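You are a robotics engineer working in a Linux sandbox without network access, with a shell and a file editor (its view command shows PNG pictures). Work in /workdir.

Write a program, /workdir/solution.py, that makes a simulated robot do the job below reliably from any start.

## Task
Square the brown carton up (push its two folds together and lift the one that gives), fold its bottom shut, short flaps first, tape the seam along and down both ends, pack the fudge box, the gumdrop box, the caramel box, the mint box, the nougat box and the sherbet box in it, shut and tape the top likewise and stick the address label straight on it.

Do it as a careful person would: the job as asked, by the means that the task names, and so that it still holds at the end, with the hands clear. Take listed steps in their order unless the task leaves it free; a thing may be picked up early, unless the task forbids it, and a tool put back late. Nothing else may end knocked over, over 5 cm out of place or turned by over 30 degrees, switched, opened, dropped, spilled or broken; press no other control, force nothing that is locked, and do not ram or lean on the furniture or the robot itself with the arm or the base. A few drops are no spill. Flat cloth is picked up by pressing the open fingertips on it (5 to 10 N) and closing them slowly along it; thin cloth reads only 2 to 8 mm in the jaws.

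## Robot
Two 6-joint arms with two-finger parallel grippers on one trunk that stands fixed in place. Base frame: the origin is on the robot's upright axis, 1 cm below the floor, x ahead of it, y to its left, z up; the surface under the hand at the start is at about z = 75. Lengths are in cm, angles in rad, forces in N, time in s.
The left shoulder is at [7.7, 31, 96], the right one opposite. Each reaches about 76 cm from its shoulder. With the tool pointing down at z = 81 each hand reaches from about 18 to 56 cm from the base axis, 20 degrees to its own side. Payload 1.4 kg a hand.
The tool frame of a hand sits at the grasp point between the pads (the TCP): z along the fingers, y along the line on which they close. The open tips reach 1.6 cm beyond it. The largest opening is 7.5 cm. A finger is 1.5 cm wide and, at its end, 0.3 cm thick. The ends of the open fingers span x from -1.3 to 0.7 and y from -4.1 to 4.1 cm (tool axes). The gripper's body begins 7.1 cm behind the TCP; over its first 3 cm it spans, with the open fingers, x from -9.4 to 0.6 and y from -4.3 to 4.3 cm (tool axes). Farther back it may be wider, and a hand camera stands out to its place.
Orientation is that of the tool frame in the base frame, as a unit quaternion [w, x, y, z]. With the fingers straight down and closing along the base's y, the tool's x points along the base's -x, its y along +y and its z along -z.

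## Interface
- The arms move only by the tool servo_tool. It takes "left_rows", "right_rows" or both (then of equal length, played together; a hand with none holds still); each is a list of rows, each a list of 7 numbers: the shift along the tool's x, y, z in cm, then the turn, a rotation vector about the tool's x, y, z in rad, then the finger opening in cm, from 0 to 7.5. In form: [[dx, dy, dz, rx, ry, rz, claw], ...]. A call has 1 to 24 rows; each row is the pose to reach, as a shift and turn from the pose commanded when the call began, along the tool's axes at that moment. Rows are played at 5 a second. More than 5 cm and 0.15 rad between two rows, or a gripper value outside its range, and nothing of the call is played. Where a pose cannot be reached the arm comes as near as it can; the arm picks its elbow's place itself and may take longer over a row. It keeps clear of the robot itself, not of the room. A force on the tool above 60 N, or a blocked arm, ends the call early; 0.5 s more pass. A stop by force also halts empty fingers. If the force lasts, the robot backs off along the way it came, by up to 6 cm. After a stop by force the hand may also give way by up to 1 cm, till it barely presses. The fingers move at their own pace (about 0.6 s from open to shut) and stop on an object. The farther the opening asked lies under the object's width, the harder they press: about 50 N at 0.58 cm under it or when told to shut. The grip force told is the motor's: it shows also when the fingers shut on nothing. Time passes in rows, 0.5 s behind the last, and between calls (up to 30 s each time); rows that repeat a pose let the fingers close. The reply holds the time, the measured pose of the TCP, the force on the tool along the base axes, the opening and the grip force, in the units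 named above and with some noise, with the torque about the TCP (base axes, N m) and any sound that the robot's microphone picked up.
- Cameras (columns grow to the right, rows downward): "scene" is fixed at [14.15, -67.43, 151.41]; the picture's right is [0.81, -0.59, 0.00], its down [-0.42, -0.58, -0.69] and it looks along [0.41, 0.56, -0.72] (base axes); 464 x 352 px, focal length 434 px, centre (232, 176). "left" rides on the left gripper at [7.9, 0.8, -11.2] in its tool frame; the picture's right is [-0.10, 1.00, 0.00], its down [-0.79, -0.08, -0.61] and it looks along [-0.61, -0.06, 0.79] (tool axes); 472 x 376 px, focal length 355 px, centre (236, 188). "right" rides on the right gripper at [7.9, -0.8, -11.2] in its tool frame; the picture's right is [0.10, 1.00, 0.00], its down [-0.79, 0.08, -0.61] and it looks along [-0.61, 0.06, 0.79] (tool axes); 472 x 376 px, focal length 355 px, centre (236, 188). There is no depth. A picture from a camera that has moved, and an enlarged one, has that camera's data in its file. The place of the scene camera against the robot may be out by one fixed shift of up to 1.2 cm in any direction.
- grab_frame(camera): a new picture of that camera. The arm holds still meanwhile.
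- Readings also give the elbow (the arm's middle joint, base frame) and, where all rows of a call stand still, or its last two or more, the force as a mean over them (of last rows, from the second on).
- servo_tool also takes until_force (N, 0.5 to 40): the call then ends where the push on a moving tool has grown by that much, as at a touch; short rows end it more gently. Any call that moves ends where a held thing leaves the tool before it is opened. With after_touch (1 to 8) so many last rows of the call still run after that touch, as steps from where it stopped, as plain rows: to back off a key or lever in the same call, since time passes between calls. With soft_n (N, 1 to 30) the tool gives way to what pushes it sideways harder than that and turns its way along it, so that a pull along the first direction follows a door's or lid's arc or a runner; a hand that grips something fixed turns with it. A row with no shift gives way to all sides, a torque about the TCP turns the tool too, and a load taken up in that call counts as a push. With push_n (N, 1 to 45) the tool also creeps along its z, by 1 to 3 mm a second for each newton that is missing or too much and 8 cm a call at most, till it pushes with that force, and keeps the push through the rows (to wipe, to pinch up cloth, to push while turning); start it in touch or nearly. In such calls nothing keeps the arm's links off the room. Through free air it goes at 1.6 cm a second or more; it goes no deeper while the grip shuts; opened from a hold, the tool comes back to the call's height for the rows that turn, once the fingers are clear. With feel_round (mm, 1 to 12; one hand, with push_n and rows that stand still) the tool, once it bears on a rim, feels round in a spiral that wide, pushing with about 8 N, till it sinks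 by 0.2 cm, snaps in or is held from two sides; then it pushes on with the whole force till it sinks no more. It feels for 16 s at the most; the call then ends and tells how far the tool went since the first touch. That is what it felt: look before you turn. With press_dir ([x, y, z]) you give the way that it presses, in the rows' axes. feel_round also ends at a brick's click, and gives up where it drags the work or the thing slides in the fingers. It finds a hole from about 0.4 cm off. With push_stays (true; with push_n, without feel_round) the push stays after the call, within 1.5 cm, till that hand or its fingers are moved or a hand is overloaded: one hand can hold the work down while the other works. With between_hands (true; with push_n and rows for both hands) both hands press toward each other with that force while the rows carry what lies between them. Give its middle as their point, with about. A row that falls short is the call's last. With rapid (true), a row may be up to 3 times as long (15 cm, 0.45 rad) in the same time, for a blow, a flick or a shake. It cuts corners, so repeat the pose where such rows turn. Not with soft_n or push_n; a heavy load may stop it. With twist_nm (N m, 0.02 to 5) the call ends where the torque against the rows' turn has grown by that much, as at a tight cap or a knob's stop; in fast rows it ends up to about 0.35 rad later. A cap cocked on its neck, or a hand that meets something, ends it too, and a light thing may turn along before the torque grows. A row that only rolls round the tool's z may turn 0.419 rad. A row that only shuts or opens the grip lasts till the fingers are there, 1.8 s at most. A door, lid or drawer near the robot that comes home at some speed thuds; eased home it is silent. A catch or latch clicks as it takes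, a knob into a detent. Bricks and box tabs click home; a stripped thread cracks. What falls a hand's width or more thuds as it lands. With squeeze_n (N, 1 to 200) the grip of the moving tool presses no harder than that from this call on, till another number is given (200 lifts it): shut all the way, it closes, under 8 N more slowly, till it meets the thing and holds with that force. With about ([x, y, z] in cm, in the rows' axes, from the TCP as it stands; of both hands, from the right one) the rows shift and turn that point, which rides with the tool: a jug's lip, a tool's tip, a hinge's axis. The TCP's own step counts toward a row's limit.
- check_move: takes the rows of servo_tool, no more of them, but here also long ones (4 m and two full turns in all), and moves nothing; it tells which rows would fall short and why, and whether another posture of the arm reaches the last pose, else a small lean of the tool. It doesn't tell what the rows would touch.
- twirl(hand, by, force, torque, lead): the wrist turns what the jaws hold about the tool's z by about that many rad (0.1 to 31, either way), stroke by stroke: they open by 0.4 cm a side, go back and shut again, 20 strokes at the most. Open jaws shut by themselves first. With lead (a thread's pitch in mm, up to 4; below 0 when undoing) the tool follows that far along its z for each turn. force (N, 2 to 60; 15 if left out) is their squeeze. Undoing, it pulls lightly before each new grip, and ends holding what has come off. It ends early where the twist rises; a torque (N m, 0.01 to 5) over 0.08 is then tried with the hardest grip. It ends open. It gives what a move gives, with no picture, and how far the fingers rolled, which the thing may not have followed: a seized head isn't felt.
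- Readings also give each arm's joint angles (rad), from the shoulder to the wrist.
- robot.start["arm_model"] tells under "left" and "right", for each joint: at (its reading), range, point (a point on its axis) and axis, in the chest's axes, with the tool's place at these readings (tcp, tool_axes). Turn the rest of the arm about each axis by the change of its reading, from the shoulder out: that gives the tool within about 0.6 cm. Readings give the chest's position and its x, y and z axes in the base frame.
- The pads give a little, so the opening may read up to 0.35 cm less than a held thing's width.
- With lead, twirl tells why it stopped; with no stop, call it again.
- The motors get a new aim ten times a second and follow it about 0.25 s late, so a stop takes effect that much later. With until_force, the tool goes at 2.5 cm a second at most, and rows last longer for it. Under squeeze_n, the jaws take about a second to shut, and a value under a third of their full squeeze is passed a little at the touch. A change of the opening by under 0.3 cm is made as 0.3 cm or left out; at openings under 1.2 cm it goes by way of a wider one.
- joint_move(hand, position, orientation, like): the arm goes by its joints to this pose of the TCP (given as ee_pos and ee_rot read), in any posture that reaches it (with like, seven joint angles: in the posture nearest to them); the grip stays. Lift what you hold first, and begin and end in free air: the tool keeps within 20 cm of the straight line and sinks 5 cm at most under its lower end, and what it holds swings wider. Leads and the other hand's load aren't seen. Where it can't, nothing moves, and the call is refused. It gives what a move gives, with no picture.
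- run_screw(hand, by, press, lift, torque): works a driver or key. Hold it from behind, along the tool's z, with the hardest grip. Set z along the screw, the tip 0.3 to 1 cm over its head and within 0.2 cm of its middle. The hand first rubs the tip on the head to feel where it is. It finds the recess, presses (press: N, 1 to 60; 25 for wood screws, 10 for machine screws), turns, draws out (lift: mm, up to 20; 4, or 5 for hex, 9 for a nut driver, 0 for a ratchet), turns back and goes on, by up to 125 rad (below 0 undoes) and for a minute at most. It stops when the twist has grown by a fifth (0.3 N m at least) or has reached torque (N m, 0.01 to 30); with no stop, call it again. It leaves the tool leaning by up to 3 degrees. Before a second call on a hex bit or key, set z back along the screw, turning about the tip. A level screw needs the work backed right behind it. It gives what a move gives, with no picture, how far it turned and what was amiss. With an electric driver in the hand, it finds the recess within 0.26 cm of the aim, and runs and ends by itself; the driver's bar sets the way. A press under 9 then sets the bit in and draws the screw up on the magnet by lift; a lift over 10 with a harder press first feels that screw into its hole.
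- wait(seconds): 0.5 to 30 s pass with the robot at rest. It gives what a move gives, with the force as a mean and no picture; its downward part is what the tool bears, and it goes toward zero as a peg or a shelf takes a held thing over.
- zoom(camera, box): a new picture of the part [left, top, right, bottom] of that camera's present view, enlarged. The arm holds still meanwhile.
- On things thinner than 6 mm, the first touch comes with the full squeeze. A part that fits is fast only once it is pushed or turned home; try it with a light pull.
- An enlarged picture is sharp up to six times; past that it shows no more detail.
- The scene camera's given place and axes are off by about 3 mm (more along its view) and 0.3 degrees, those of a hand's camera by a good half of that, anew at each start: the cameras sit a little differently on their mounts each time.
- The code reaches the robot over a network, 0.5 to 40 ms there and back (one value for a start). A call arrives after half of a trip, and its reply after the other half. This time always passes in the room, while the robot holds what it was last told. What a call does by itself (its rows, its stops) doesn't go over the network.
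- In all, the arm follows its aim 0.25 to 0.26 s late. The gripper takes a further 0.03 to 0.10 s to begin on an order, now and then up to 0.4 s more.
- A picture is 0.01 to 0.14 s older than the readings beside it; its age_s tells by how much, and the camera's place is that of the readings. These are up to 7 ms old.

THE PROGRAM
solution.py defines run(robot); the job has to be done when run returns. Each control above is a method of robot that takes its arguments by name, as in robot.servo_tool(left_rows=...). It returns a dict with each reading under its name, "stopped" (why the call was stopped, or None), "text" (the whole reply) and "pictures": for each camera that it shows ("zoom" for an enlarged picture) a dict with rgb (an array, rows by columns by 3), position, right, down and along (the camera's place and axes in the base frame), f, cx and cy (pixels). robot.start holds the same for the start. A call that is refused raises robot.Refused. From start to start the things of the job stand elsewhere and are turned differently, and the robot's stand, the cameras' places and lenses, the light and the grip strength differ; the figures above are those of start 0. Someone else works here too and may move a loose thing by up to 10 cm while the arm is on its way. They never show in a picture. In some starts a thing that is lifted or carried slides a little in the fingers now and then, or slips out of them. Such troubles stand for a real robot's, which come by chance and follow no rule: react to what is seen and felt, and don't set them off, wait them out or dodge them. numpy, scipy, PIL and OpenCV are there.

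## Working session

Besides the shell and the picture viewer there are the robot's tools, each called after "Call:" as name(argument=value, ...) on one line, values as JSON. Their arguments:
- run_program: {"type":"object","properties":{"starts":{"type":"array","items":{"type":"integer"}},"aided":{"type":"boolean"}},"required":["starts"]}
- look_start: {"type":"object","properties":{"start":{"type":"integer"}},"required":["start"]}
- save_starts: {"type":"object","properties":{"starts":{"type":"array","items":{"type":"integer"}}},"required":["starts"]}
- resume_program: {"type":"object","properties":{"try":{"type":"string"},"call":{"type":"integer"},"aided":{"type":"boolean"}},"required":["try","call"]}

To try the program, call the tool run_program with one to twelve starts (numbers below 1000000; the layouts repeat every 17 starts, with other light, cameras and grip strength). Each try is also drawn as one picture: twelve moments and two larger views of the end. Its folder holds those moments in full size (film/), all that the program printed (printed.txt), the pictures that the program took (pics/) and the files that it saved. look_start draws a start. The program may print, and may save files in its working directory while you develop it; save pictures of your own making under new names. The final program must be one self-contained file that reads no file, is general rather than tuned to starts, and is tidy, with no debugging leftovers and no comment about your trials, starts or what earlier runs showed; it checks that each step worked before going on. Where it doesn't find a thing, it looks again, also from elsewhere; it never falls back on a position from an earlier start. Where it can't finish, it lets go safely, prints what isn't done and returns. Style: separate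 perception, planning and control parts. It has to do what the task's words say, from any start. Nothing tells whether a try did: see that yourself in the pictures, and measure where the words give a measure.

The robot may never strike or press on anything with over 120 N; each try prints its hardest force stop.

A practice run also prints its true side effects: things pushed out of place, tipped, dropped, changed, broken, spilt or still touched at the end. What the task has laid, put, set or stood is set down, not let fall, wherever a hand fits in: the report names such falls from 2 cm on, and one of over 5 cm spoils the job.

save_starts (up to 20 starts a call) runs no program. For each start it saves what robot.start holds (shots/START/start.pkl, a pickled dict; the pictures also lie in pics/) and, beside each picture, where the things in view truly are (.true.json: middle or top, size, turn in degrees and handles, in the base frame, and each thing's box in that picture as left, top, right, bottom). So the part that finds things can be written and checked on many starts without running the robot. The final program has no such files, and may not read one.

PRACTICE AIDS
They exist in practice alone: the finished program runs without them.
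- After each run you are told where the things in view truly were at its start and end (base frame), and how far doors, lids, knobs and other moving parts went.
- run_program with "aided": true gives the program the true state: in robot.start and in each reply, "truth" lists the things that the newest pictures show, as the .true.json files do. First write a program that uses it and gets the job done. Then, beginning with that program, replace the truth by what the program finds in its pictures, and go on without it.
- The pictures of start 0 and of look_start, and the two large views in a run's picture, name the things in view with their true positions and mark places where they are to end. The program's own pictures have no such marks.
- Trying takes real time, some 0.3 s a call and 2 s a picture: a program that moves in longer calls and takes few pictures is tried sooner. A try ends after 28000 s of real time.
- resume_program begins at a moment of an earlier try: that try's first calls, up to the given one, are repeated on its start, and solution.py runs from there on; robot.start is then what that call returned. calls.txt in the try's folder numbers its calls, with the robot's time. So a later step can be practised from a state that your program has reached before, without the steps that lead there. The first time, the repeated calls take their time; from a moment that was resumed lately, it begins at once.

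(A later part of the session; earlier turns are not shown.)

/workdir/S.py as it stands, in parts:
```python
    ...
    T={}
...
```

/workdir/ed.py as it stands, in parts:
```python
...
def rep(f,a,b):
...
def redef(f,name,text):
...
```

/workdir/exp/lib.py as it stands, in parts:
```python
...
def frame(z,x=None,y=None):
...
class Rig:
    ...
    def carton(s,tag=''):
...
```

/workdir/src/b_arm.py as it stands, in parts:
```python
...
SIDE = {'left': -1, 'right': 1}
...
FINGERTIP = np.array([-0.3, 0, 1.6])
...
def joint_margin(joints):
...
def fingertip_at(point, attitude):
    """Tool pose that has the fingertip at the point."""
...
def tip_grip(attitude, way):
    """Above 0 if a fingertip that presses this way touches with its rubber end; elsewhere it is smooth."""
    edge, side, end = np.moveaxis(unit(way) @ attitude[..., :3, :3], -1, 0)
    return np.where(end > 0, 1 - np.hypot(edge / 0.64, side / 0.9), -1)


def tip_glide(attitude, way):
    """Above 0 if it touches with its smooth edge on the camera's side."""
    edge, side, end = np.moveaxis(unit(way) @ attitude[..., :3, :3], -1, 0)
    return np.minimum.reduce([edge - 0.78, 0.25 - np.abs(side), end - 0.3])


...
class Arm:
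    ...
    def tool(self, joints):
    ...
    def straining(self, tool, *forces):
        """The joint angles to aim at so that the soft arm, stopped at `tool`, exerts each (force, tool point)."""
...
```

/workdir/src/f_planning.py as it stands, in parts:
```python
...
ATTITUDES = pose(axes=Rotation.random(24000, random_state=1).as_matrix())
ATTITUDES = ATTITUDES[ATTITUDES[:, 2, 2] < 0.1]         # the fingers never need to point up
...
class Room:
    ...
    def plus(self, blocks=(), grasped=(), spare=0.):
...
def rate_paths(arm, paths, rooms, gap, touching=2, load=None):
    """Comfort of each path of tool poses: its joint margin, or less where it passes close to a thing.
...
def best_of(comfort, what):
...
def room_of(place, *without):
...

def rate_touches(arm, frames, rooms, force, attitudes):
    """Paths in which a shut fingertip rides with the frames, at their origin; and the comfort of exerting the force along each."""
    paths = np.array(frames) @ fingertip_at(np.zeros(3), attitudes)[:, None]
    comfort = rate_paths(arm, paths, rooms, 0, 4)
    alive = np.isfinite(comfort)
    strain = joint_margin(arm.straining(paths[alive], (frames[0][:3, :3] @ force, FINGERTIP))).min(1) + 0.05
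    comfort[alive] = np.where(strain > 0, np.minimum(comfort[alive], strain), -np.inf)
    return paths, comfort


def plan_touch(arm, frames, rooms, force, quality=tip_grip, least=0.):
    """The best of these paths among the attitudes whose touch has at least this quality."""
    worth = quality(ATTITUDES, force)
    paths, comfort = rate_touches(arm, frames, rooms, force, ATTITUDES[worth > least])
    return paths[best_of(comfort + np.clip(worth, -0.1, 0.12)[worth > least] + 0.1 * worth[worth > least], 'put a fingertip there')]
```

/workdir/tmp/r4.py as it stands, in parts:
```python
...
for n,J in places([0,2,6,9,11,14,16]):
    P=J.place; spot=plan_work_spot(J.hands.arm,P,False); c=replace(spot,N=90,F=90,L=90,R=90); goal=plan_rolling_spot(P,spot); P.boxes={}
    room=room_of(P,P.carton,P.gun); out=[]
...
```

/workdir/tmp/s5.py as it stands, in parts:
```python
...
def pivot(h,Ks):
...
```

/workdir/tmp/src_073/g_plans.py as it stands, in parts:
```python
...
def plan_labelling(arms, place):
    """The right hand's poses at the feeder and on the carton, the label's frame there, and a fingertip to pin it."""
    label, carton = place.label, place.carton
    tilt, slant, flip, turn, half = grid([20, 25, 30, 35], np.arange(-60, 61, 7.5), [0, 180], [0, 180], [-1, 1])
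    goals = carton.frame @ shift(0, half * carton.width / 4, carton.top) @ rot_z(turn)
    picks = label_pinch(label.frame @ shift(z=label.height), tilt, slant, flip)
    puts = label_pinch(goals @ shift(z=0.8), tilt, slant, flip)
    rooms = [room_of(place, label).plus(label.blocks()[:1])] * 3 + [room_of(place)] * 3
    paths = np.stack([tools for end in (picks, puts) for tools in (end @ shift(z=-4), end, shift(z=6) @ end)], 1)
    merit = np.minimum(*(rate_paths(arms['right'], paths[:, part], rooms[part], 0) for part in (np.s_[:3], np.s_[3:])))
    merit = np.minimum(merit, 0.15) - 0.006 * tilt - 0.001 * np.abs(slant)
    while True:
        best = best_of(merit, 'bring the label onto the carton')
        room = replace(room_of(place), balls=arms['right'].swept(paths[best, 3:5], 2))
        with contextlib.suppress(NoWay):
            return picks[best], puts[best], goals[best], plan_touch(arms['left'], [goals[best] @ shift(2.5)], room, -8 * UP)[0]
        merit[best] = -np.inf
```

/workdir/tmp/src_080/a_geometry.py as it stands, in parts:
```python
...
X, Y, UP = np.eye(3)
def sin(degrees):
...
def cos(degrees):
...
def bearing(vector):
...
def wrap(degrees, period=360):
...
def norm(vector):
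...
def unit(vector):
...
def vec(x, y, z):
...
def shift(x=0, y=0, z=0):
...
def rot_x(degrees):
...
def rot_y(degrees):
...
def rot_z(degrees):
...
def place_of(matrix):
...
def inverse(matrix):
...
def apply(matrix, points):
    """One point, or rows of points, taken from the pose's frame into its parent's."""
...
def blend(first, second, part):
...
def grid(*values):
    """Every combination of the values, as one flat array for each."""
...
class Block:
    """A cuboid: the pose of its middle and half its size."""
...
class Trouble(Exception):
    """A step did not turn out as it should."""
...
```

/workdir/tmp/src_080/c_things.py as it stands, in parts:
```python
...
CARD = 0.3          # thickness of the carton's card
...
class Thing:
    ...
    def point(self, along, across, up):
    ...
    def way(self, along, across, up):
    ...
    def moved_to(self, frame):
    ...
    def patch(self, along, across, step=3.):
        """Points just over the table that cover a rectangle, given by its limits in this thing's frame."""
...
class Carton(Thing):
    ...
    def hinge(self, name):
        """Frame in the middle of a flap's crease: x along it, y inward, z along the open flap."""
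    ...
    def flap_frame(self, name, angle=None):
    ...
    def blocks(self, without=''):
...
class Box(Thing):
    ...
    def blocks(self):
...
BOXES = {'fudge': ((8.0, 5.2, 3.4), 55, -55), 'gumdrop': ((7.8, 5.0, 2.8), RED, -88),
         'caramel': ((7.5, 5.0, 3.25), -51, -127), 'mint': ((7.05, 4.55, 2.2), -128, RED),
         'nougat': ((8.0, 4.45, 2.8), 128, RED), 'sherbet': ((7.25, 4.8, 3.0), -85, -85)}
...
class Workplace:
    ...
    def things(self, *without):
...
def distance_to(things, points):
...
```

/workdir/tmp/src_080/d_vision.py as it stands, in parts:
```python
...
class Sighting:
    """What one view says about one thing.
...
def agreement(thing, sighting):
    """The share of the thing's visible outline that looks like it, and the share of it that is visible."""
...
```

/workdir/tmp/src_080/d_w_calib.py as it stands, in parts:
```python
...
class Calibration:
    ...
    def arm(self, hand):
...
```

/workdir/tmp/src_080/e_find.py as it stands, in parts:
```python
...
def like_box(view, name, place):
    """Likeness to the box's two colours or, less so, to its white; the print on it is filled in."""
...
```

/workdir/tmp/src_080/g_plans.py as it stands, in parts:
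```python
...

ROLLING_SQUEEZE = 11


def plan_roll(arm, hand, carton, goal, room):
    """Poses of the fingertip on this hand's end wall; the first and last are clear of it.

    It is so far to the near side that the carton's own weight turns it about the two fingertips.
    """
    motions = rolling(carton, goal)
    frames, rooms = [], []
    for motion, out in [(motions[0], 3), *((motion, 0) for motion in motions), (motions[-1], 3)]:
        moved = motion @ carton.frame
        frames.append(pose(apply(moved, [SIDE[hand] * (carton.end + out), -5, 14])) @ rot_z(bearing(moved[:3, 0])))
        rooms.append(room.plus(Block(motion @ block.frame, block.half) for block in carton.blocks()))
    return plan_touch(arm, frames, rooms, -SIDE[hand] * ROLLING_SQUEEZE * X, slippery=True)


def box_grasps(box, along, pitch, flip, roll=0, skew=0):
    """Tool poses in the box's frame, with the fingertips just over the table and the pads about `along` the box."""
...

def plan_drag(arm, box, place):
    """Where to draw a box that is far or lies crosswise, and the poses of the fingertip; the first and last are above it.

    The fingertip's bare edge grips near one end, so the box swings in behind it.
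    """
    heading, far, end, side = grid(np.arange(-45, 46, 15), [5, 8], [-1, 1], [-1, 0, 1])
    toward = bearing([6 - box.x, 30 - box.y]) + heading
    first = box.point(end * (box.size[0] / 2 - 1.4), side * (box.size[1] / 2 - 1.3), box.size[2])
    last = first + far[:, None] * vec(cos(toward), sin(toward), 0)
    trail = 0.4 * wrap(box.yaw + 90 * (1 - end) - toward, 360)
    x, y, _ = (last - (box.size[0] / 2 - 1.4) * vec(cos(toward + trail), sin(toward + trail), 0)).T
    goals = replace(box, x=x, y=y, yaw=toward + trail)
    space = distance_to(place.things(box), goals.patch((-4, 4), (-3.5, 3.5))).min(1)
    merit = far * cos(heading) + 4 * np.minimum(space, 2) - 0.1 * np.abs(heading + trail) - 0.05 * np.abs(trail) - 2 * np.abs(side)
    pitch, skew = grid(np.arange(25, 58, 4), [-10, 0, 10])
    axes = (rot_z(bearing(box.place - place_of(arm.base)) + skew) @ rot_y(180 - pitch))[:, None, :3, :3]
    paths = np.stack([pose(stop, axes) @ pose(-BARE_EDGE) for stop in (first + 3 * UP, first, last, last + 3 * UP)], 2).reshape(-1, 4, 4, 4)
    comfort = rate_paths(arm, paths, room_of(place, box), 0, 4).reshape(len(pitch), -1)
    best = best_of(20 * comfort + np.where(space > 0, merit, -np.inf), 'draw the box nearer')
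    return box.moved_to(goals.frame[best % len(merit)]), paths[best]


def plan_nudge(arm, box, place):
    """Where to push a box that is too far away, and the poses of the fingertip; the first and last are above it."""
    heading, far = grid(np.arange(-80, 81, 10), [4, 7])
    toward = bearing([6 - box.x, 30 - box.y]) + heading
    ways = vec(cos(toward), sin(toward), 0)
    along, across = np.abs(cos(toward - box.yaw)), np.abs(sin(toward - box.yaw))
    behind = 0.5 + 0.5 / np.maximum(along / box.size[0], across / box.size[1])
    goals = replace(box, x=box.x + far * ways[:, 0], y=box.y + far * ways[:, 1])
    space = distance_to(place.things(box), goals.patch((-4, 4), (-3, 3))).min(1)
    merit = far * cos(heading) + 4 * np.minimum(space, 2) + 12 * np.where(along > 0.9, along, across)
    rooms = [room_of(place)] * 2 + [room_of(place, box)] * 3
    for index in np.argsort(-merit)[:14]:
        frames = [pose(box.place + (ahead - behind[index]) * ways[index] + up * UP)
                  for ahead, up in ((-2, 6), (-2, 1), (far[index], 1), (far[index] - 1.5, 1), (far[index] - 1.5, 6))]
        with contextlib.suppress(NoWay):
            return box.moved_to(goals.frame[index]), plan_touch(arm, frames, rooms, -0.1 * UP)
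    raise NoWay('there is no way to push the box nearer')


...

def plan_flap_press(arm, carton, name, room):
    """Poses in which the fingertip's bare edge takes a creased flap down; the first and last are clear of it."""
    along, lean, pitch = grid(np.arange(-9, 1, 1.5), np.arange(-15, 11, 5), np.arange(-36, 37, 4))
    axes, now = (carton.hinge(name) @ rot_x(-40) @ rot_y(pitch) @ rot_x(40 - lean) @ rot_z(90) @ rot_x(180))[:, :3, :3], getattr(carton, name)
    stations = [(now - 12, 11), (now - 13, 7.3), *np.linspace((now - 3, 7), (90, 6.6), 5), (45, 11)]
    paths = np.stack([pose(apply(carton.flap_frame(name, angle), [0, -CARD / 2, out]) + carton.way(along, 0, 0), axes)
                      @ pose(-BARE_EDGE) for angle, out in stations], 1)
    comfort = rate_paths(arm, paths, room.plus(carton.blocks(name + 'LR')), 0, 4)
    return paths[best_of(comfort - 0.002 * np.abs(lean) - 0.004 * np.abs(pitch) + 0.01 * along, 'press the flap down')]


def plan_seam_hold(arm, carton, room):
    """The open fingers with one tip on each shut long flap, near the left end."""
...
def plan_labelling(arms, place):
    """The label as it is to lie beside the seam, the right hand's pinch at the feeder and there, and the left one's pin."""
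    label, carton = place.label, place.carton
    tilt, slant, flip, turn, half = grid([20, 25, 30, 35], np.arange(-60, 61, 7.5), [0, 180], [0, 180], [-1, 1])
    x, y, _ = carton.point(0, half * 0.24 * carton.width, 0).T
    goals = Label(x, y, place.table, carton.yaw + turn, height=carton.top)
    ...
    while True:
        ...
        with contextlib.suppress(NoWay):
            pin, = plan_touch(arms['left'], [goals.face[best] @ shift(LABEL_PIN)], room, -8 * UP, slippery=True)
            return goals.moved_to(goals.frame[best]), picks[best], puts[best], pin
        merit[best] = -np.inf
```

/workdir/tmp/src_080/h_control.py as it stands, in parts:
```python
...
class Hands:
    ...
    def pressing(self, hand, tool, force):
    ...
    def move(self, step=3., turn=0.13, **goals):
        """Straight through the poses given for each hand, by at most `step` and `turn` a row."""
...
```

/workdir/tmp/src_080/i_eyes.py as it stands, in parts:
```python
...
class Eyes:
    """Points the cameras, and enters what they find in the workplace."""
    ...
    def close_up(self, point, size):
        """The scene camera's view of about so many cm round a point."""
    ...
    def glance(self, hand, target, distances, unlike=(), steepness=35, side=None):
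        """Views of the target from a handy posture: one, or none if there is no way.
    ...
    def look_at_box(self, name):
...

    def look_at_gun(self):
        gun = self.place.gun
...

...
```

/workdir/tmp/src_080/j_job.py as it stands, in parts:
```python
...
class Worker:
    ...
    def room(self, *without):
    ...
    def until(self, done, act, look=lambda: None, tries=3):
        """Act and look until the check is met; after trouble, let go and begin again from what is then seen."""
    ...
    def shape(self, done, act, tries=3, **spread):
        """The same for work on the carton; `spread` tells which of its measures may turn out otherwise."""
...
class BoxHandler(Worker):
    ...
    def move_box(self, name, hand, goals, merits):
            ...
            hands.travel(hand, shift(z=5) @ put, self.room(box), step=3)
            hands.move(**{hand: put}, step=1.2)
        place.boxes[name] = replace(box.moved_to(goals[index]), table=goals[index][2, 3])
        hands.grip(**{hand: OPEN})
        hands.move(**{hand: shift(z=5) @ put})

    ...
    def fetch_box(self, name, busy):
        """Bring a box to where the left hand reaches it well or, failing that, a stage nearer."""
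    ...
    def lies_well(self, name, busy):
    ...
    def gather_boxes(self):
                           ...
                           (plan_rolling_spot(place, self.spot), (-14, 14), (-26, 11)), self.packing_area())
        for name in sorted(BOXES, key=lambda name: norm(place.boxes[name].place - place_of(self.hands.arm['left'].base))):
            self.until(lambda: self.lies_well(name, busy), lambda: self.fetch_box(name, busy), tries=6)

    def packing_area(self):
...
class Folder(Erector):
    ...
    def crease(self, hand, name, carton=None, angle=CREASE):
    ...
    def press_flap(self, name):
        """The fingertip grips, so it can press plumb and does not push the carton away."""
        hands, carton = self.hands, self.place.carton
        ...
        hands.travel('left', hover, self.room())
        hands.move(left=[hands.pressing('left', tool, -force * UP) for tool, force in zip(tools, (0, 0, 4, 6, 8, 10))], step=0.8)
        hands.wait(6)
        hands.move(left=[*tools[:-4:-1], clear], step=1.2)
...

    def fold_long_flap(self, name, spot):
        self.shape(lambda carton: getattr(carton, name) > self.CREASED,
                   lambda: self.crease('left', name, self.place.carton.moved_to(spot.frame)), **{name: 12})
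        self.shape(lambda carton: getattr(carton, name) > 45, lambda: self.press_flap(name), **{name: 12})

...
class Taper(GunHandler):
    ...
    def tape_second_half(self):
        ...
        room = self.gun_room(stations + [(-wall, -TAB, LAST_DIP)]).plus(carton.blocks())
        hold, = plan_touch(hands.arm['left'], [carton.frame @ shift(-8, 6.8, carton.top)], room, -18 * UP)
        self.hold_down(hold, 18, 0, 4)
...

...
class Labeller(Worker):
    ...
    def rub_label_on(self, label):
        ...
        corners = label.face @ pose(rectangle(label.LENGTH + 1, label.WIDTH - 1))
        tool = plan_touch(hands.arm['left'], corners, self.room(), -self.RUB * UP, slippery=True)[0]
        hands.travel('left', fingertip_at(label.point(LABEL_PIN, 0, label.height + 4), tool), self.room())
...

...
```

```bash
cd /workdir && export PYTHONPATH=$PYTHONPATH:. OMP_NUM_THREADS=1 OPENBLAS_NUM_THREADS=1; cat > tmp/e1.py <<'E'
from ed import *
redef('b_','tip_glide','''def tip_glide(attitude, way):
    """Above 0 if it touches with its smooth outside, or its smooth edge on the camera's side."""
    edge, side, end = np.moveaxis(unit(way) @ attitude[..., :3, :3], -1, 0)
    return np.minimum(np.maximum(edge - 0.78, np.abs(side) - 0.92), end - 0.22)
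''')
rep('b_','touches with its rubber end; elsewhere it is smooth.','touches with its rubber end.')
redef('f_','rate_touches','')
redef('f_','plan_touch','''def plan_touch(arm, frames, rooms, force, quality=tip_grip, least=0.):
    """Poses in which a shut fingertip rides with the frames and can exert the force at their origin.

    The force is given in the frames' axes; the touch has at least the given quality.
    """
    worth = quality(ATTITUDES, force)
    paths = np.array(frames) @ fingertip_at(np.zeros(3), ATTITUDES[worth > least])[:, None]
    comfort = rate_paths(arm, paths, rooms, 0, 4)
    alive = np.isfinite(comfort)
    strain = joint_margin(arm.straining(paths[alive], (frames[0][:3, :3] @ force, FINGERTIP))).min(1) + 0.05
    comfort[alive] = np.where(strain > 0, np.minimum(comfort[alive], strain), -np.inf)
    return paths[best_of(comfort + (np.minimum(worth, 0.1) + 0.1 * worth)[worth > least], 'put a fingertip there')]
''')
redef('g_','rolling','')
rep('g_','ROLLING_SQUEEZE = 11','ROLLING_SQUEEZE = 8')
redef('g_','plan_roll','''def plan_roll(arm, hand, carton, goal, room):
    """Poses of the fingertip on this hand's end wall; the first and last are clear of it.

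    The carton is tilted onto its far edge, drawn back, and laid over that edge at the goal. The left
    fingertip grips and turns with it until it is past its balance; the right one is a smooth pivot.
    """
    first, last = carton.frame @ shift(y=carton.width / 2 + CARD), goal.frame @ shift(y=-carton.top / 2)
    most, quality = (60, tip_grip) if hand == 'left' else (0, tip_glide)
    frames, rooms = [], []
    for tilt, part, out in [(0, 0, 3), (0, 0, 0), (10, 0, 0), *((tilt, 1, 0) for tilt in (10, 28, 44, 60, 75, 90)), (90, 1, 3)]:
        motion = blend(first, last, part) @ shift(z=-0.6 * (tilt > 10)) @ rot_x(-tilt) @ inverse(first)
        frames.append(motion @ carton.frame @ shift(SIDE[hand] * (carton.end + out), -4, 14) @ rot_x(max(0, tilt - most)))
        rooms.append(room.plus(Block(motion @ block.frame, block.half) for block in carton.blocks()))
    return plan_touch(arm, frames, rooms, -SIDE[hand] * ROLLING_SQUEEZE * X, quality)
''')
redef('g_','plan_drag','''def plan_drag(arm, box, place):
    """Where to draw a box that is far or lies crosswise, and the poses of the fingertip; the first and last are above it.

    The fingertip grips near one end, so the box swings in behind it.
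    """
    heading, far, end, side = grid(np.arange(-45, 46, 15), [5, 8], [-1, 1], [-1, 0, 1])
    toward = bearing([6 - box.x, 30 - box.y]) + heading
    first = box.point(end * (box.size[0] / 2 - 1.4), side * (box.size[1] / 2 - 1.3), box.size[2])
    last = first + far[:, None] * vec(cos(toward), sin(toward), 0)
    trail = 0.4 * wrap(box.yaw + 90 * (1 - end) - toward, 360)
    x, y, _ = (last - (box.size[0] / 2 - 1.4) * vec(cos(toward + trail), sin(toward + trail), 0)).T
    goals = replace(box, x=x, y=y, yaw=toward + trail)
    space = distance_to(place.things(box), goals.patch((-4, 4), (-3.5, 3.5))).min(1)
    merit = far * cos(heading) + 4 * np.minimum(space, 2) - 0.1 * np.abs(heading + trail) - 0.05 * np.abs(trail) - 2 * np.abs(side)
    pitch, roll = grid(np.arange(18, 63, 4), [0, -45, 45, -70, 70, -90, 90])
    attitudes = rot_z(bearing(box.place - place_of(arm.base))) @ rot_y(180 - pitch) @ rot_z(roll)
    grip = tip_grip(attitudes, -UP)
    attitudes, grip = attitudes[grip > 0.02, None], grip[grip > 0.02, None]
    paths = np.stack([fingertip_at(stop, attitudes) for stop in (first + 3 * UP, first, last, last + 3 * UP)], 2).reshape(-1, 4, 4, 4)
    comfort = rate_paths(arm, paths, room_of(place, box), 0, 4).reshape(len(grip), -1) + np.minimum(grip, 0.12)
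    best = best_of(20 * comfort + np.where(space > 0, merit, -np.inf), 'draw the box nearer')
    return box.moved_to(goals.frame[best % len(merit)]), paths[best]
''')
rep('g_','plan_touch(arm, frames, rooms, -0.1 * UP)','plan_touch(arm, frames, rooms, -0.1 * UP, least=-0.45)')
redef('g_','plan_flap_press','''def plan_flap_press(arm, carton, name, room):
    """Poses in which a gripping fingertip takes a creased flap down; the first and last are clear of it."""
    now = getattr(carton, name)
    stations = [(now - 12, 11), (now - 13, 7.3), *np.linspace((now - 3, 7), (90, 6.6), 5), (45, 11)]
    points = np.array([apply(carton.flap_frame(name, angle), [0, -CARD / 2, out]) for angle, out in stations])
    grip = np.minimum(*(tip_grip(ATTITUDES, carton.flap_frame(name, angle)[:3, 1]) for angle in (now, 80)))
    index, along = grid(np.flatnonzero(grip > 0.03), [0, -3, -6, -8.5])
    paths = fingertip_at(points + carton.way(along, 0, 0)[:, None], ATTITUDES[index, None])
    comfort = rate_paths(arm, paths, room.plus(carton.blocks(name + 'LR')), 0, 4)
    plumb = -ATTITUDES[index, 2, 2]
    return paths[best_of(comfort + np.minimum(grip[index], 0.2) + 0.5 * plumb + 0.02 * along, 'press the flap down')]
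''')
rep('g_','room, -8 * UP, slippery=True)','room, -8 * UP)')
rep('j_','self.room(), -self.RUB * UP, slippery=True)[0]','self.room(), -self.RUB * UP, tip_glide)[0]')
rep('j_',"room, -18 * UP)","room, -18 * UP, least=-0.4)")
rep('j_','''        """The fingertip grips, so it can press plumb and does not push the carton away."""''','''        """The fingertip grips, so it can press nearly plumb and does not push the carton away."""''')
rep('j_','''        hands.move(left=[hands.pressing('left', tool, -force * UP) for tool, force in zip(tools, (0, 0, 4, 6, 8, 10))], step=0.8)
''','''        forces = vec(0, [0, 0.5, 2.5, 2.5, 1.5, 0.5], [0, 0, -5, -7, -8, -10]) @ carton.hinge(name)[:3, :3].T
        hands.move(left=[hands.pressing('left', tool, force) for tool, force in zip(tools, forces)], step=0.8)
''')
rep('j_','''    def fold_long_flap(self, name, spot):
        self.shape(lambda carton: getattr(carton, name) > self.CREASED,
                   lambda: self.crease('left', name, self.place.carton.moved_to(spot.frame)), **{name: 12})
''','''    def crease_long_flap(self, name, spot):
        """As far as the hand can go; the pinch also sets the carton back on its spot."""
        for angle in range(78, self.CREASE, -4):
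            with contextlib.suppress(NoWay):
                return self.crease('left', name, self.place.carton.moved_to(spot.frame), angle)
        return self.crease('left', name, self.place.carton.moved_to(spot.frame))

    def fold_long_flap(self, name, spot):
        self.shape(lambda carton: getattr(carton, name) > self.CREASED, lambda: self.crease_long_flap(name, spot), **{name: 12})
''')
# boxes
rep('j_','''            hands.move(**{hand: put}, step=1.2)
        place.boxes[name] = replace(box.moved_to(goals[index])''','''            hands.move(**{hand: put}, step=1.2)
            if place_of(hands.tool(hand) - put)[2] > 1.6:
                raise Trouble(f'something lies where the {name} box is to go')
        place.boxes[name] = replace(box.moved_to(goals[index])''')
rep('j_','''        for name in sorted(BOXES, key=lambda name: norm(place.boxes[name].place - place_of(self.hands.arm['left'].base))):
            self.until(lambda: self.lies_well(name, busy), lambda: self.fetch_box(name, busy), tries=6)
''','''        for name in 2 * sorted(BOXES, key=lambda name: norm(place.boxes[name].place - place_of(self.hands.arm['left'].base))):
            self.until(lambda: self.lies_well(name, busy), lambda: self.fetch_box(name, busy), self.eyes.check_boxes, tries=6)
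''')
rep('i_','''    def look_at_gun(self):''','''    def check_boxes(self):
        """Look over the boxes on the table, and find again those that do not show where they were."""
        boxes = self.place.boxes
        middle = np.mean([box.place for box in boxes.values()], 0)
        views = self.glance('left', middle, (38, 55), steepness=55) + [self.close_up(middle, 55)]
        for name, box in list(boxes.items()):
            seen = [agreement(box, Sighting(view, like_box(view, name, box.place))) for view in views]
            matches = [match for match, visible in seen if visible > 0.5]
            if matches and max(matches) < 0.6:
                self.look_at_box(name)

    def look_at_gun(self):''')
E
python tmp/e1.py; cat tmp/dry_more.py; cat dry.py
```

```text
_ro=Taper.roller
def _roller(s):
    r=_ro(s)
    if r[0]>10: r[0]=13.5 if len(s.dev.setdefault('n',[]))%9<5 else 10
    return r
def _roller(s):
    r=_ro(s); fr=sys._getframe(1)
    if fr.f_code.co_name=='tape_first_half': r[0]=11 if 'edge' in fr.f_locals else 13.5
    return r
Taper.roller=_roller
"""kinematic dry run with perfect perception: dry.py [layouts] (from=step)"""
from tmp.g2 import *
import S, traceback
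from fake import Fake
from multiprocessing import Pool
S.lag=S.dbg=S.tc=S.tips=lambda *a,**k:""; OUT=[]; S.print=lambda *a,**k:OUT.append(' '.join(map(str,a))) if str(a[0]).startswith(('Trying','!')) else None
class V:
    def __init__(s,F): s.frame=F
Eyes.view=lambda s,cam,box=None:V(s.hands.tool(cam)@hand_camera(cam))
Eyes.still_there=lambda *a:True
def lac(s,hands=HANDS,**k):
    c=s.place.carton; v=[]
    for h in hands:
        if not s.hands.busy(h) and s.hands.load[h] is None: v+=s.glance(h,c.faces().reshape(-1,3).mean(0),(36,52),v) or OUT.append('noview') or []
    return c
Eyes.look_at_carton=lac
def lf(s,thing,find,hands,height):
    v=[]
    for h in hands: v+=s.glance(h,thing.faces().reshape(-1,3).mean(0),np.add((18,30),height),v,steepness=30) or s.glance(h,thing.faces().reshape(-1,3).mean(0),np.add((28,45),height),v,steepness=30)
    if not v: OUT.append('noview '+type(thing).__name__)
    return thing
Eyes.look_for=lf
Eyes.close_up=lambda *a:None
S.find_laid_label=lambda e,v:e if len(v)>1 else OUT.append('noview laid') or e
S.tape_depths=lambda c,v:np.ones(1) if len(v)>2 else OUT.append('noview tape') or np.ones(1)
exec(open('/workdir/tmp/dry_more.py').read())
_op=Hands.opening
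def opening(s,h):
    fr=sys._getframe(1); n=fr.f_code.co_name
    return fr.f_locals['box'].size[1] if 'box' in fr.f_locals else 2.1 if 'gun' in n else .3 if n=='pinch' else _op(s,h)
Hands.opening=opening
def one(n):
    del OUT[:]; R=Fake(n%17); J=S.JOB=Job(R); P=workplace(n); M=[m for m in sorted(glob.glob('/workdir/runs/*/mark0.pkl')) if int(m.split('start')[1].split('/')[0])%17==n and m.split('/')[3]>'074']
    if M: K=restore(M[-1])[0]; P=K.place; J.hands.arm=K.hands.arm; OUT.append('real')
    J.place.__dict__.update(P.__dict__); J.eyes.overview=V(pose(R.start['pictures']['scene']['position'])); J.dev={}; t0=time.time(); what=''
    try:
        for h in HANDS: J.hands.travel(h,REST[h],Room(84))
        J.eyes.survey=lambda:None
        for i,(what,step) in enumerate(J.steps()): step()
    except Exception as e: OUT.append(f'FAILED {what} {e!r} '+' < '.join(f'{f.name}:{f.lineno}' for f in traceback.extract_tb(e.__traceback__)[::-1][:5])); J.hands.robot=None; del J.eyes.survey; J.eyes.overview=None; save(f'tmp/dry/fail{n}.pkl',J)
    return f'{n} {f(J.spot) if J.spot else ""} {time.time()-t0:.0f}s '+'; '.join(dict.fromkeys(OUT)).replace('Trying again: ','~')
if __name__=='__main__':
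    for o in Pool(2).imap(one,[int(a) for a in sys.argv[1:]] or range(17)): print(o,flush=True)
```

```bash
cd /workdir && export PYTHONPATH=$PYTHONPATH:. OMP_NUM_THREADS=1 OPENBLAS_NUM_THREADS=1; cat >> tmp/dry_more.py <<'E'
def _cb(s):
    if not s.glance('left',np.mean([b.place for b in s.place.boxes.values()],0),(38,55),steepness=55): OUT.append('noview boxes')
Eyes.check_boxes=_cb
E
time python dry.py
```

```text
0 (45,-16,-48) 16s real
1 (45,-12,-44) 17s real
2 (40,-6,-42) 18s real
3 (42,-6,-40) 16s real
4 (42,-6,-41) 19s real
5 (42,-6,-41) 18s real
6 (42,-6,-40) 18s real
7 (42,-6,-40) 19s real
8 (42,-6,-40) 19s real
9 (45,-11,-42) 18s real
10 (44,-12,-46) 18s real
11 (41,-6,-42) 20s real
12 (42,-6,-40) 21s real
13 (42,-6,-40) 18s 
14 (45,-11,-43) 15s real
15 (41,-6,-42) 16s real
16 (43,-6,-38) 16s real
real	2m38.694s
user	4m32.694s
sys	0m22.459s
```

```bash
cd /workdir && ./build && cat dev.json
```

```text
{"trace":["roll_over","press_flap"]}
```

Call:
run_program(starts=[0,1,2,3,4,5,6,9,10,12,14,16], aided=true)

```text
start 0: the program ran to its end; ended at 419 s after 229 calls; force stops 0; side effects: none; picture: runs/081_start0/film.png
truly, at the start (base frame, cm): brown carton middle [47.1, -13.5, 75.1], turned -98.0 degrees; fudge box middle [38.7, 12.8, 76.7], turned -3.0 degrees; brown carton inside top [42.6, -12.9, 83.8], turned -98.0 degrees; gumdrop box middle [43.8, 29.8, 76.4], turned -14.0 degrees; caramel box middle [67.9, 15.6, 76.6], turned -75.0 degrees; mint box middle [53.1, 19.8, 76.1], turned 42.0 degrees; nougat box middle [74.0, -3.4, 76.4], turned -162.0 degrees; sherbet box middle [66.1, 30.1, 76.5], turned 49.0 degrees; address label middle [63.0, -40.9, 82.5], turned -94.0 degrees; brown carton left bottom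 flap middle [38.6, -8.8, 75.8], turned to 0.0 degrees (shut 90.0, open 0.0); brown carton front bottom flap middle [37.8, -12.2, 75.1], turned to 0.0 degrees (shut 90.0, open 0.0); brown carton left wall middle [47.5, -10.0, 75.8], turned to 2.0 degrees (shut 90.0, open 0.0); brown carton back bottom flap middle [35.5, -29.1, 76.1], turned to 0.0 degrees (shut 90.0, open 0.0); brown carton right bottom flap middle [35.4, -32.6, 75.4], turned to -0.0 degrees (shut 90.0, open 0.0); brown carton back wall middle [44.8, -30.3, 76.1], turned to 178.0 degrees (shut 90.0, open 0.0); brown carton left top flap middle [56.4, -11.2, 75.8], turned to 0.0 degrees (shut 90.0, open 0.0)
truly, at the end (base frame, cm): fudge box middle [46.4, 46.7, 76.7], turned 113.0 degrees; brown carton inside top [42.6, -12.9, 83.8], turned -98.0 degrees; gumdrop box middle [43.8, 29.8, 76.4], turned -14.0 degrees; caramel box middle [37.8, 42.8, 76.6], turned -66.0 degrees; mint box middle [52.4, 39.4, 76.1], turned 102.0 degrees; nougat box middle [72.3, -2.4, 76.4], turned -155.0 degrees; sherbet box middle [66.1, 30.1, 76.5], turned 49.0 degrees; address label middle [63.0, -40.9, 82.5], turned -94.0 degrees
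truly, parts that move: brown carton left bottom flap turns from 90 (shut) to 0 (open) degrees: 0 at the start, 0 to 0 on the way, 0 at the end; brown carton front bottom flap turns from 90 (shut) to 0 (open) degrees: 0 at the start, 0 to 0 on the way, 0 at the end; brown carton left wall turns from 90 (shut) to 0 (open) degrees: 2 at the start, 2 to 2 on the way, 2 at the end; brown carton back bottom flap turns from 90 (shut) to 0 (open) degrees: 0 at the start, 0 to 0 on the way, 0 at the end; brown carton right bottom flap turns from 90 (shut) to 0 (open) degrees: -0 at the start, -0 to -0 on the way, -0 at the end; brown carton back wall turns from 90 (shut) to 0 (open) degrees: 178 at the start, 178 to 178 on the way, 178 at the end; brown carton left top flap turns from 90 (shut) to 0 (open) degrees: 0 at the start, 0 to 0 on the way, 0 at the end; brown carton front top flap turns from 90 (shut) to 0 (open) degrees: 0 at the start, 0 to 0 on the way, 0 at the end
FAILED make room for the carton 228 Trouble('it did not work in several tries') until:2048 < gather_boxes:2197 < run:2921

start 1: the program ran to its end; ended at 690 s after 382 calls; force stops 0; side effects: none; picture: runs/081_start1/film.png
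truly, at the start (base frame, cm): brown carton middle [46.5, -4.1, 74.3], turned -95.0 degrees; fudge box middle [42.2, 34.6, 75.9], turned 44.0 degrees; brown carton inside top [42.1, -3.7, 83.0], turned -95.0 degrees; gumdrop box middle [64.3, 24.8, 75.6], turned 28.0 degrees; caramel box middle [53.7, 21.0, 75.8], turned -161.0 degrees; mint box middle [40.2, 19.8, 75.3], turned 95.0 degrees; nougat box middle [65.6, -2.1, 75.6], turned 171.0 degrees; sherbet box middle [74.4, 9.6, 75.7], turned -69.0 degrees; address label middle [61.4, -41.0, 81.7], turned -95.0 degrees; brown carton left bottom flap middle [37.8, 0.2, 75.0], turned to 0.0 degrees (shut 90.0, open 0.0); brown carton front bottom flap middle [37.2, -3.3, 74.3], turned to 0.0 degrees (shut 90.0, open 0.0); brown carton left wall middle [46.8, -0.6, 75.0], turned to 2.0 degrees (shut 90.0, open 0.0); red tape gun middle [44.2, -52.7, 77.0], turned 5.0 degrees; brown carton left top flap middle [55.8, -1.4, 75.0], turned to 0.0 degrees (shut 90.0, open 0.0); brown carton right bottom flap middle [35.8, -23.7, 74.6], turned to -0.0 degrees (shut 90.0, open 0.0); brown carton back bottom flap middle [35.7, -20.2, 75.3], turned to 0.0 degrees (shut 90.0, open 0.0)
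truly, at the end (base frame, cm): brown carton middle [54.1, -7.4, 87.8], turned -74.0 degrees; fudge box middle [42.2, 34.6, 75.9], turned 44.0 degrees; brown carton inside top [62.4, -5.1, 92.3], turned -74.0 degrees; gumdrop box middle [64.3, 24.8, 75.6], turned 28.0 degrees; caramel box middle [53.6, 21.2, 75.8], turned -162.0 degrees; mint box middle [48.5, 46.5, 75.3], turned 112.0 degrees; nougat box middle [37.7, 44.7, 75.6], turned -65.0 degrees; sherbet box middle [51.8, 31.4, 75.7], turned -85.0 degrees; address label middle [61.4, -41.0, 81.7], turned -95.0 degrees; brown carton front bottom flap middle [56.1, -6.9, 96.6], turned to 29.6 degrees (shut 90.0, open 0.0); brown carton right bottom flap middle [64.7, -12.9, 92.4], turned to 90.8 degrees (shut 90.0, open 0.0); brown carton right wall middle [65.8, -17.1, 87.8], turned to 87.9 degrees (shut 90.0, open 0.0); brown carton left bottom flap middle [60.3, 2.2, 92.2], turned to 94.0 degrees (shut 90.0, open 0.0); brown carton back bottom flap middle [67.7, -4.3, 95.5], turned to 52.4 degrees (shut 90.0, open 0.0); brown carton left wall middle [59.3, 6.3, 87.8], turned to 87.9 degrees (shut 90.0, open 0.0); brown carton front top flap middle [53.9, -7.5, 78.4], turned to -1.5 degrees (shut 90.0, open 0.0)
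truly, parts that move: brown carton left bottom flap turns from 90 (shut) to 0 (open) degrees: 0 at the start, -0.1 to 157.1 on the way, 94 at the end; brown carton front bottom flap turns from 90 (shut) to 0 (open) degrees: 0 at the start, -14 to 54.9 on the way, 29.6 at the end; brown carton left wall turns from 90 (shut) to 0 (open) degrees: 2 at the start, 2 to 106.9 on the way, 87.9 at the end; brown carton left top flap turns from 90 (shut) to 0 (open) degrees: 0 at the start, 0 to 0.4 on the way, 0.3 at the end; brown carton right bottom flap turns from 90 (shut) to 0 (open) degrees: -0 at the start, -1.3 to 152.3 on the way, 90.8 at the end; brown carton back bottom flap turns from 90 (shut) to 0 (open) degrees: 0 at the start, -20.8 to 90.3 on the way, 52.4 at the end; brown carton right wall turns from 90 (shut) to 0 (open) degrees: 2 at the start, 2 to 135 on the way, 87.9 at the end; brown carton back wall turns from 90 (shut) to 0 (open) degrees: 178 at the start, 45 to 178 on the way, 91.9 at the end
FAILED fold the long bottom flaps 381 Trouble('it did not work in several tries') until:2048 < shape:2053 < fold_long_flap:2600 < fold_long_bottom_flaps:2604 < run:2921

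start 2: the program ran to its end; ended at 845 s after 498 calls; force stops 0; side effects: none; picture: runs/081_start2/film.png
truly, at the start (base frame, cm): brown carton middle [34.9, -5.5, 74.8], turned -104.0 degrees; brown carton inside top [30.6, -4.4, 83.5], turned -104.0 degrees; gumdrop box middle [36.8, 18.5, 76.0], turned 158.0 degrees; caramel box middle [48.8, 10.9, 76.2], turned -96.0 degrees; mint box middle [46.9, 25.0, 75.7], turned -162.0 degrees; nougat box middle [25.4, 38.9, 76.0], turned -77.0 degrees; sherbet box middle [44.4, 35.3, 76.1], turned 137.0 degrees; address label middle [54.3, -30.1, 82.1], turned -94.0 degrees; brown carton left bottom flap middle [27.0, 0.1, 75.5], turned to 0.0 degrees (shut 90.0, open 0.0); brown carton front bottom flap middle [25.8, -3.2, 74.8], turned to 0.0 degrees (shut 90.0, open 0.0); brown carton left wall middle [35.8, -2.1, 75.5], turned to 2.0 degrees (shut 90.0, open 0.0); brown carton back bottom flap middle [21.7, -19.7, 75.8], turned to 0.0 degrees (shut 90.0, open 0.0); brown carton back wall middle [30.8, -21.9, 75.8], turned to 178.0 degrees (shut 90.0, open 0.0); brown carton left top flap middle [44.5, -4.3, 75.5], turned to 0.0 degrees (shut 90.0, open 0.0); brown carton front top flap middle [44.0, -7.8, 74.8], turned to 0.0 degrees (shut 90.0, open 0.0); brown carton back top flap middle [39.9, -24.2, 75.8], turned to 0.0 degrees (shut 90.0, open 0.0)
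truly, at the end (base frame, cm): brown carton middle [47.4, -6.5, 88.3], turned -21.0 degrees; fudge box middle [29.8, 48.1, 76.3], turned -32.0 degrees; brown carton inside top [50.5, 1.6, 92.7], turned -21.0 degrees; gumdrop box middle [47.4, 49.1, 76.0], turned 115.0 degrees; caramel box middle [53.4, 41.8, 76.2], turned -75.0 degrees; mint box middle [38.9, 43.1, 75.7], turned -69.0 degrees; nougat box middle [25.4, 38.9, 76.0], turned -77.0 degrees; sherbet box middle [44.4, 35.3, 76.1], turned 137.0 degrees; address label middle [54.3, -30.1, 82.1], turned -94.0 degrees; brown carton left bottom flap middle [43.0, 4.6, 92.6], turned to 94.6 degrees (shut 90.0, open 0.0); brown carton left wall middle [39.0, 6.1, 88.2], turned to 91.0 degrees (shut 90.0, open 0.0); brown carton back bottom flap middle [51.8, 5.8, 93.3], turned to 90.4 degrees (shut 90.0, open 0.0); brown carton front bottom flap middle [48.9, -2.5, 93.3], turned to 90.3 degrees (shut 90.0, open 0.0); brown carton back wall middle [53.4, 9.8, 88.2], turned to 89.0 degrees (shut 90.0, open 0.0); brown carton left top flap middle [38.9, 6.1, 79.2], turned to -0.8 degrees (shut 90.0, open 0.0); brown carton right bottom flap middle [57.7, -1.3, 92.8], turned to 92.1 degrees (shut 90.0, open 0.0)
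truly, parts that move: brown carton left bottom flap turns from 90 (shut) to 0 (open) degrees: 0 at the start, -1.2 to 159 on the way, 94.6 at the end; brown carton front bottom flap turns from 90 (shut) to 0 (open) degrees: 0 at the start, -39.2 to 90.4 on the way, 90.3 at the end; brown carton left wall turns from 90 (shut) to 0 (open) degrees: 2 at the start, 2 to 107.8 on the way, 91 at the end; brown carton back bottom flap turns from 90 (shut) to 0 (open) degrees: 0 at the start, -19.9 to 90.5 on the way, 90.4 at the end; brown carton back wall turns from 90 (shut) to 0 (open) degrees: 178 at the start, 45 to 178 on the way, 89 at the end; brown carton left top flap turns from 90 (shut) to 0 (open) degrees: 0 at the start, -0.8 to 0.3 on the way, -0.8 at the end; brown carton front top flap turns from 90 (shut) to 0 (open) degrees: 0 at the start, 0 to 2.5 on the way, 1.3 at the end; brown carton back top flap turns from 90 (shut) to 0 (open) degrees: 0 at the start, 0 to 6.6 on the way, 6.6 at the end
108 Trying again: a move was cut short (stopped in row 5 (left hand): the held thing left the tool; the commanded pose is now the measured one)
132 Trying again: the fudge box is not well in the hand
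479 Trying again: there is no way to put a fingertip there
488 Trying again: there is no way to put a fingertip there
FAILED lay the carton on its side 497 NoWay('there is no way to put a fingertip there') best_of:1101 < plan_touch:1209 < plan_roll:1412 < roll_over:2452 < until:2041

start 3: the program ran to its end; ended at 1689 s after 938 calls; force stops 0; side effects: parcel fudge broken; parcel nougat broken; picture: runs/081_start3/film.png
truly, at the start (base frame, cm): brown carton middle [49.7, 18.0, 75.0], turned -86.0 degrees; fudge box middle [40.7, 34.8, 76.5], turned 86.0 degrees; brown carton inside top [45.2, 17.6, 83.7], turned -86.0 degrees; gumdrop box middle [27.9, 14.9, 76.2], turned -171.0 degrees; caramel box middle [46.1, 46.8, 76.4], turned -153.0 degrees; mint box middle [56.2, 37.7, 75.9], turned 46.0 degrees; nougat box middle [30.0, 36.3, 76.2], turned -84.0 degrees; sherbet box middle [57.1, 48.2, 76.3], turned -173.0 degrees; address label middle [69.7, -22.1, 82.3], turned -104.0 degrees; brown carton back bottom flap middle [41.6, 0.3, 76.0], turned to 0.0 degrees (shut 90.0, open 0.0); brown carton right bottom flap middle [42.2, -3.1, 75.3], turned to -0.0 degrees (shut 90.0, open 0.0); brown carton front bottom flap middle [40.3, 17.3, 75.0], turned to 0.0 degrees (shut 90.0, open 0.0); brown carton left bottom flap middle [40.4, 20.8, 75.7], turned to 0.0 degrees (shut 90.0, open 0.0); brown carton back wall middle [50.9, 1.0, 76.0], turned to 178.0 degrees (shut 90.0, open 0.0); brown carton left wall middle [49.4, 21.5, 75.7], turned to 2.0 degrees (shut 90.0, open 0.0); brown carton back top flap middle [60.3, 1.7, 76.0], turned to 0.0 degrees (shut 90.0, open 0.0)
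truly, at the end (base frame, cm): brown carton middle [46.7, 13.5, 80.0], turned -27.0 degrees; address label middle [45.3, 9.5, 85.3], turned -118.0 degrees
truly, parts that move: brown carton back bottom flap turns from 90 (shut) to 0 (open) degrees: 0 at the start, -20.5 to 90.4 on the way, 90 at the end; brown carton right bottom flap turns from 90 (shut) to 0 (open) degrees: -0 at the start, -0.5 to 149.9 on the way, 89.7 at the end; brown carton front bottom flap turns from 90 (shut) to 0 (open) degrees: 0 at the start, -20.4 to 90.4 on the way, 90 at the end; brown carton left bottom flap turns from 90 (shut) to 0 (open) degrees: 0 at the start, -0.6 to 154.8 on the way, 89.7 at the end; brown carton back wall turns from 90 (shut) to 0 (open) degrees: 178 at the start, 45 to 178 on the way, 90.8 at the end; brown carton left wall turns from 90 (shut) to 0 (open) degrees: 2 at the start, 2 to 107.1 on the way, 89.2 at the end; brown carton back top flap turns from 90 (shut) to 0 (open) degrees: 0 at the start, -4 to 90.3 on the way, 90.1 at the end; brown carton left top flap turns from 90 (shut) to 0 (open) degrees: 0 at the start, -33.8 to 152.9 on the way, 91.6 at the end
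END  T(43.0,5.3,-27) t0 c89 bt90 ft90 lt92 label [0.5 4.5 5.3] -0.6 [85.3, 85.3] gun (array([-0.4,  0. ,  0. ]), 0.0)

start 4: the program ran to its end; ended at 1133 s after 628 calls; force stops 0; side effects: none; picture: runs/081_start4/film.png
truly, at the start (base frame, cm): brown carton middle [40.3, -9.7, 74.9], turned -92.0 degrees; fudge box middle [31.1, 8.1, 76.5], turned 19.0 degrees; brown carton inside top [35.8, -9.5, 83.5], turned -92.0 degrees; gumdrop box middle [43.0, 9.1, 76.1], turned -100.0 degrees; caramel box middle [63.5, -10.9, 76.4], turned -90.0 degrees; mint box middle [44.9, 27.9, 75.8], turned -153.0 degrees; nougat box middle [60.0, 2.7, 76.1], turned 16.0 degrees; sherbet box middle [55.2, 23.7, 76.3], turned 161.0 degrees; address label middle [56.9, -45.9, 82.2], turned -92.0 degrees; brown carton back bottom flap middle [30.2, -26.3, 75.8], turned to 0.0 degrees (shut 90.0, open 0.0); brown carton back wall middle [39.6, -26.7, 75.8], turned to 178.0 degrees (shut 90.0, open 0.0); brown carton front bottom flap middle [30.9, -9.3, 74.9], turned to 0.0 degrees (shut 90.0, open 0.0); brown carton left bottom flap middle [31.4, -5.8, 75.6], turned to 0.0 degrees (shut 90.0, open 0.0); brown carton back top flap middle [49.0, -27.0, 75.8], turned to 0.0 degrees (shut 90.0, open 0.0); brown carton left wall middle [40.4, -6.2, 75.6], turned to 2.0 degrees (shut 90.0, open 0.0); brown carton front top flap middle [49.6, -10.0, 74.9], turned to 0.0 degrees (shut 90.0, open 0.0)
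truly, at the end (base frame, cm): brown carton middle [38.5, -10.4, 88.3], turned -47.0 degrees; fudge box middle [45.7, 40.8, 76.5], turned 105.0 degrees; brown carton inside top [44.8, -4.4, 92.8], turned -47.0 degrees; gumdrop box middle [35.3, 39.4, 76.1], turned -71.0 degrees; caramel box middle [35.1, 30.4, 76.4], turned -65.0 degrees; mint box middle [44.9, 27.9, 75.8], turned -153.0 degrees; nougat box middle [59.1, 24.1, 76.1], turned 77.0 degrees; sherbet box middle [52.8, 33.2, 76.3], turned 95.0 degrees; address label middle [56.9, -45.9, 82.2], turned -92.0 degrees; brown carton right bottom flap middle [50.1, -10.0, 92.9], turned to 92.1 degrees (shut 90.0, open 0.0); brown carton right wall middle [53.1, -13.1, 88.3], turned to 91.1 degrees (shut 90.0, open 0.0); brown carton front bottom flap middle [41.7, -7.4, 93.4], turned to 90.3 degrees (shut 90.0, open 0.0); brown carton left bottom flap middle [39.4, 1.5, 92.7], turned to 94.5 degrees (shut 90.0, open 0.0); brown carton left wall middle [36.4, 4.6, 88.3], turned to 91.1 degrees (shut 90.0, open 0.0); brown carton back bottom flap middle [47.8, -1.1, 93.4], turned to 90.4 degrees (shut 90.0, open 0.0); brown carton right top flap middle [53.1, -13.1, 79.3], turned to -0.1 degrees (shut 90.0, open 0.0)
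truly, parts that move: brown carton back bottom flap turns from 90 (shut) to 0 (open) degrees: 0 at the start, -23 to 90.4 on the way, 90.4 at the end; brown carton back wall turns from 90 (shut) to 0 (open) degrees: 178 at the start, 45 to 178 on the way, 88.9 at the end; brown carton front bottom flap turns from 90 (shut) to 0 (open) degrees: 0 at the start, -15.7 to 90.4 on the way, 90.3 at the end; brown carton left bottom flap turns from 90 (shut) to 0 (open) degrees: 0 at the start, -1.1 to 157.9 on the way, 94.5 at the end; brown carton back top flap turns from 90 (shut) to 0 (open) degrees: 0 at the start, -0.1 to 0.7 on the way, 0.7 at the end; brown carton left wall turns from 90 (shut) to 0 (open) degrees: 2 at the start, 2 to 105 on the way, 91.1 at the end; brown carton front top flap turns from 90 (shut) to 0 (open) degrees: 0 at the start, -2 to 1.5 on the way, 1.2 at the end; brown carton left top flap turns from 90 (shut) to 0 (open) degrees: 0 at the start, -0.1 to 0 on the way, -0.1 at the end
FAILED tape the bottom 627 Trouble('it did not work in several tries') until:2048 < shape:2053 < tape:2683 < run:2921

start 5: the program ran to its end; ended at 1358 s after 779 calls; force stops 1, the hardest at 60 N; side effects: parcel right top is still touched; parcel back top is still touched; picture: runs/081_start5/film.png
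truly, at the start (base frame, cm): brown carton middle [40.7, -2.2, 73.2], turned -99.0 degrees; fudge box middle [30.1, 22.3, 74.8], turned -6.0 degrees; brown carton inside top [36.3, -1.5, 81.9], turned -99.0 degrees; gumdrop box middle [50.8, 30.2, 74.5], turned 107.0 degrees; caramel box middle [59.4, 40.3, 74.7], turned -50.0 degrees; mint box middle [41.8, 18.7, 74.2], turned 125.0 degrees; nougat box middle [55.7, 12.1, 74.5], turned -103.0 degrees; sherbet box middle [64.6, 26.7, 74.6], turned -10.0 degrees; address label middle [59.1, -38.4, 80.5], turned -84.0 degrees; brown carton front bottom flap middle [31.4, -0.7, 73.2], turned to 0.0 degrees (shut 90.0, open 0.0); brown carton left bottom flap middle [32.4, 2.7, 73.9], turned to 0.0 degrees (shut 90.0, open 0.0); brown carton back bottom flap middle [28.7, -17.4, 74.2], turned to 0.0 degrees (shut 90.0, open 0.0); brown carton left wall middle [41.2, 1.3, 73.9], turned to 2.0 degrees (shut 90.0, open 0.0); brown carton back wall middle [37.9, -19.0, 74.2], turned to 178.0 degrees (shut 90.0, open 0.0); brown carton front top flap middle [49.9, -3.7, 73.2], turned to 0.0 degrees (shut 90.0, open 0.0); brown carton left top flap middle [50.1, -0.2, 73.9], turned to 0.0 degrees (shut 90.0, open 0.0)
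truly, at the end (base frame, cm): brown carton middle [48.4, 11.8, 78.3], turned -21.0 degrees; fudge box middle [53.7, 4.4, 75.6], turned 69.0 degrees; gumdrop box middle [42.5, 1.3, 75.1], turned 70.0 degrees; caramel box middle [51.2, -2.4, 75.4], turned -111.0 degrees; mint box middle [44.5, 7.1, 74.8], turned 71.0 degrees; nougat box middle [53.4, 4.4, 78.9], turned -114.0 degrees; sherbet box middle [51.0, -1.9, 78.8], turned -110.0 degrees; address label middle [59.1, -38.4, 80.5], turned -84.0 degrees; brown carton right top flap middle [54.3, 0.2, 86.4], turned to 35.9 degrees (shut 90.0, open 0.0); brown carton right wall middle [56.7, -0.7, 78.3], turned to 89.8 degrees (shut 90.0, open 0.0); brown carton back top flap middle [42.2, -4.4, 87.6], turned to -0.2 degrees (shut 90.0, open 0.0); brown carton front top flap middle [48.4, 11.9, 87.6], turned to -1.4 degrees (shut 90.0, open 0.0); brown carton right bottom flap middle [52.6, 0.9, 73.6], turned to 89.7 degrees (shut 90.0, open 0.0); brown carton back wall middle [42.2, -4.4, 78.3], turned to 90.2 degrees (shut 90.0, open 0.0); brown carton left top flap middle [37.9, 6.5, 82.8], turned to 91.9 degrees (shut 90.0, open 0.0); brown carton back bottom flap middle [43.7, -0.4, 73.2], turned to 90.0 degrees (shut 90.0, open 0.0)
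truly, parts that move: brown carton front bottom flap turns from 90 (shut) to 0 (open) degrees: 0 at the start, -16.7 to 90.4 on the way, 90 at the end; brown carton left bottom flap turns from 90 (shut) to 0 (open) degrees: 0 at the start, -0.4 to 152.7 on the way, 89.7 at the end; brown carton back bottom flap turns from 90 (shut) to 0 (open) degrees: 0 at the start, -22.5 to 90.4 on the way, 90 at the end; brown carton left wall turns from 90 (shut) to 0 (open) degrees: 2 at the start, 2 to 108.9 on the way, 89.8 at the end; brown carton back wall turns from 90 (shut) to 0 (open) degrees: 178 at the start, 45 to 178 on the way, 90.2 at the end; brown carton front top flap turns from 90 (shut) to 0 (open) degrees: 0 at the start, -19.2 to 3.5 on the way, -1.4 at the end; brown carton left top flap turns from 90 (shut) to 0 (open) degrees: 0 at the start, -33.2 to 153.4 on the way, 91.9 at the end; brown carton back top flap turns from 90 (shut) to 0 (open) degrees: 0 at the start, -4.3 to 1.3 on the way, -0.2 at the end
216 Trying again: a move was cut short (stopped in row 9 (right hand): the force on the tool passed its limit at 60 N (the readings are from after the stop); the commanded pose is now the measured one)
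FAILED fold the long top flaps 778 Trouble('it did not work in several tries') until:2048 < shape:2053 < fold_long_flap:2599 < fold_long_top_flaps:2574 < run:2921

start 6: the program ran to its end; ended at 1018 s after 616 calls; force stops 0; side effects: none; picture: runs/081_start6/film.png
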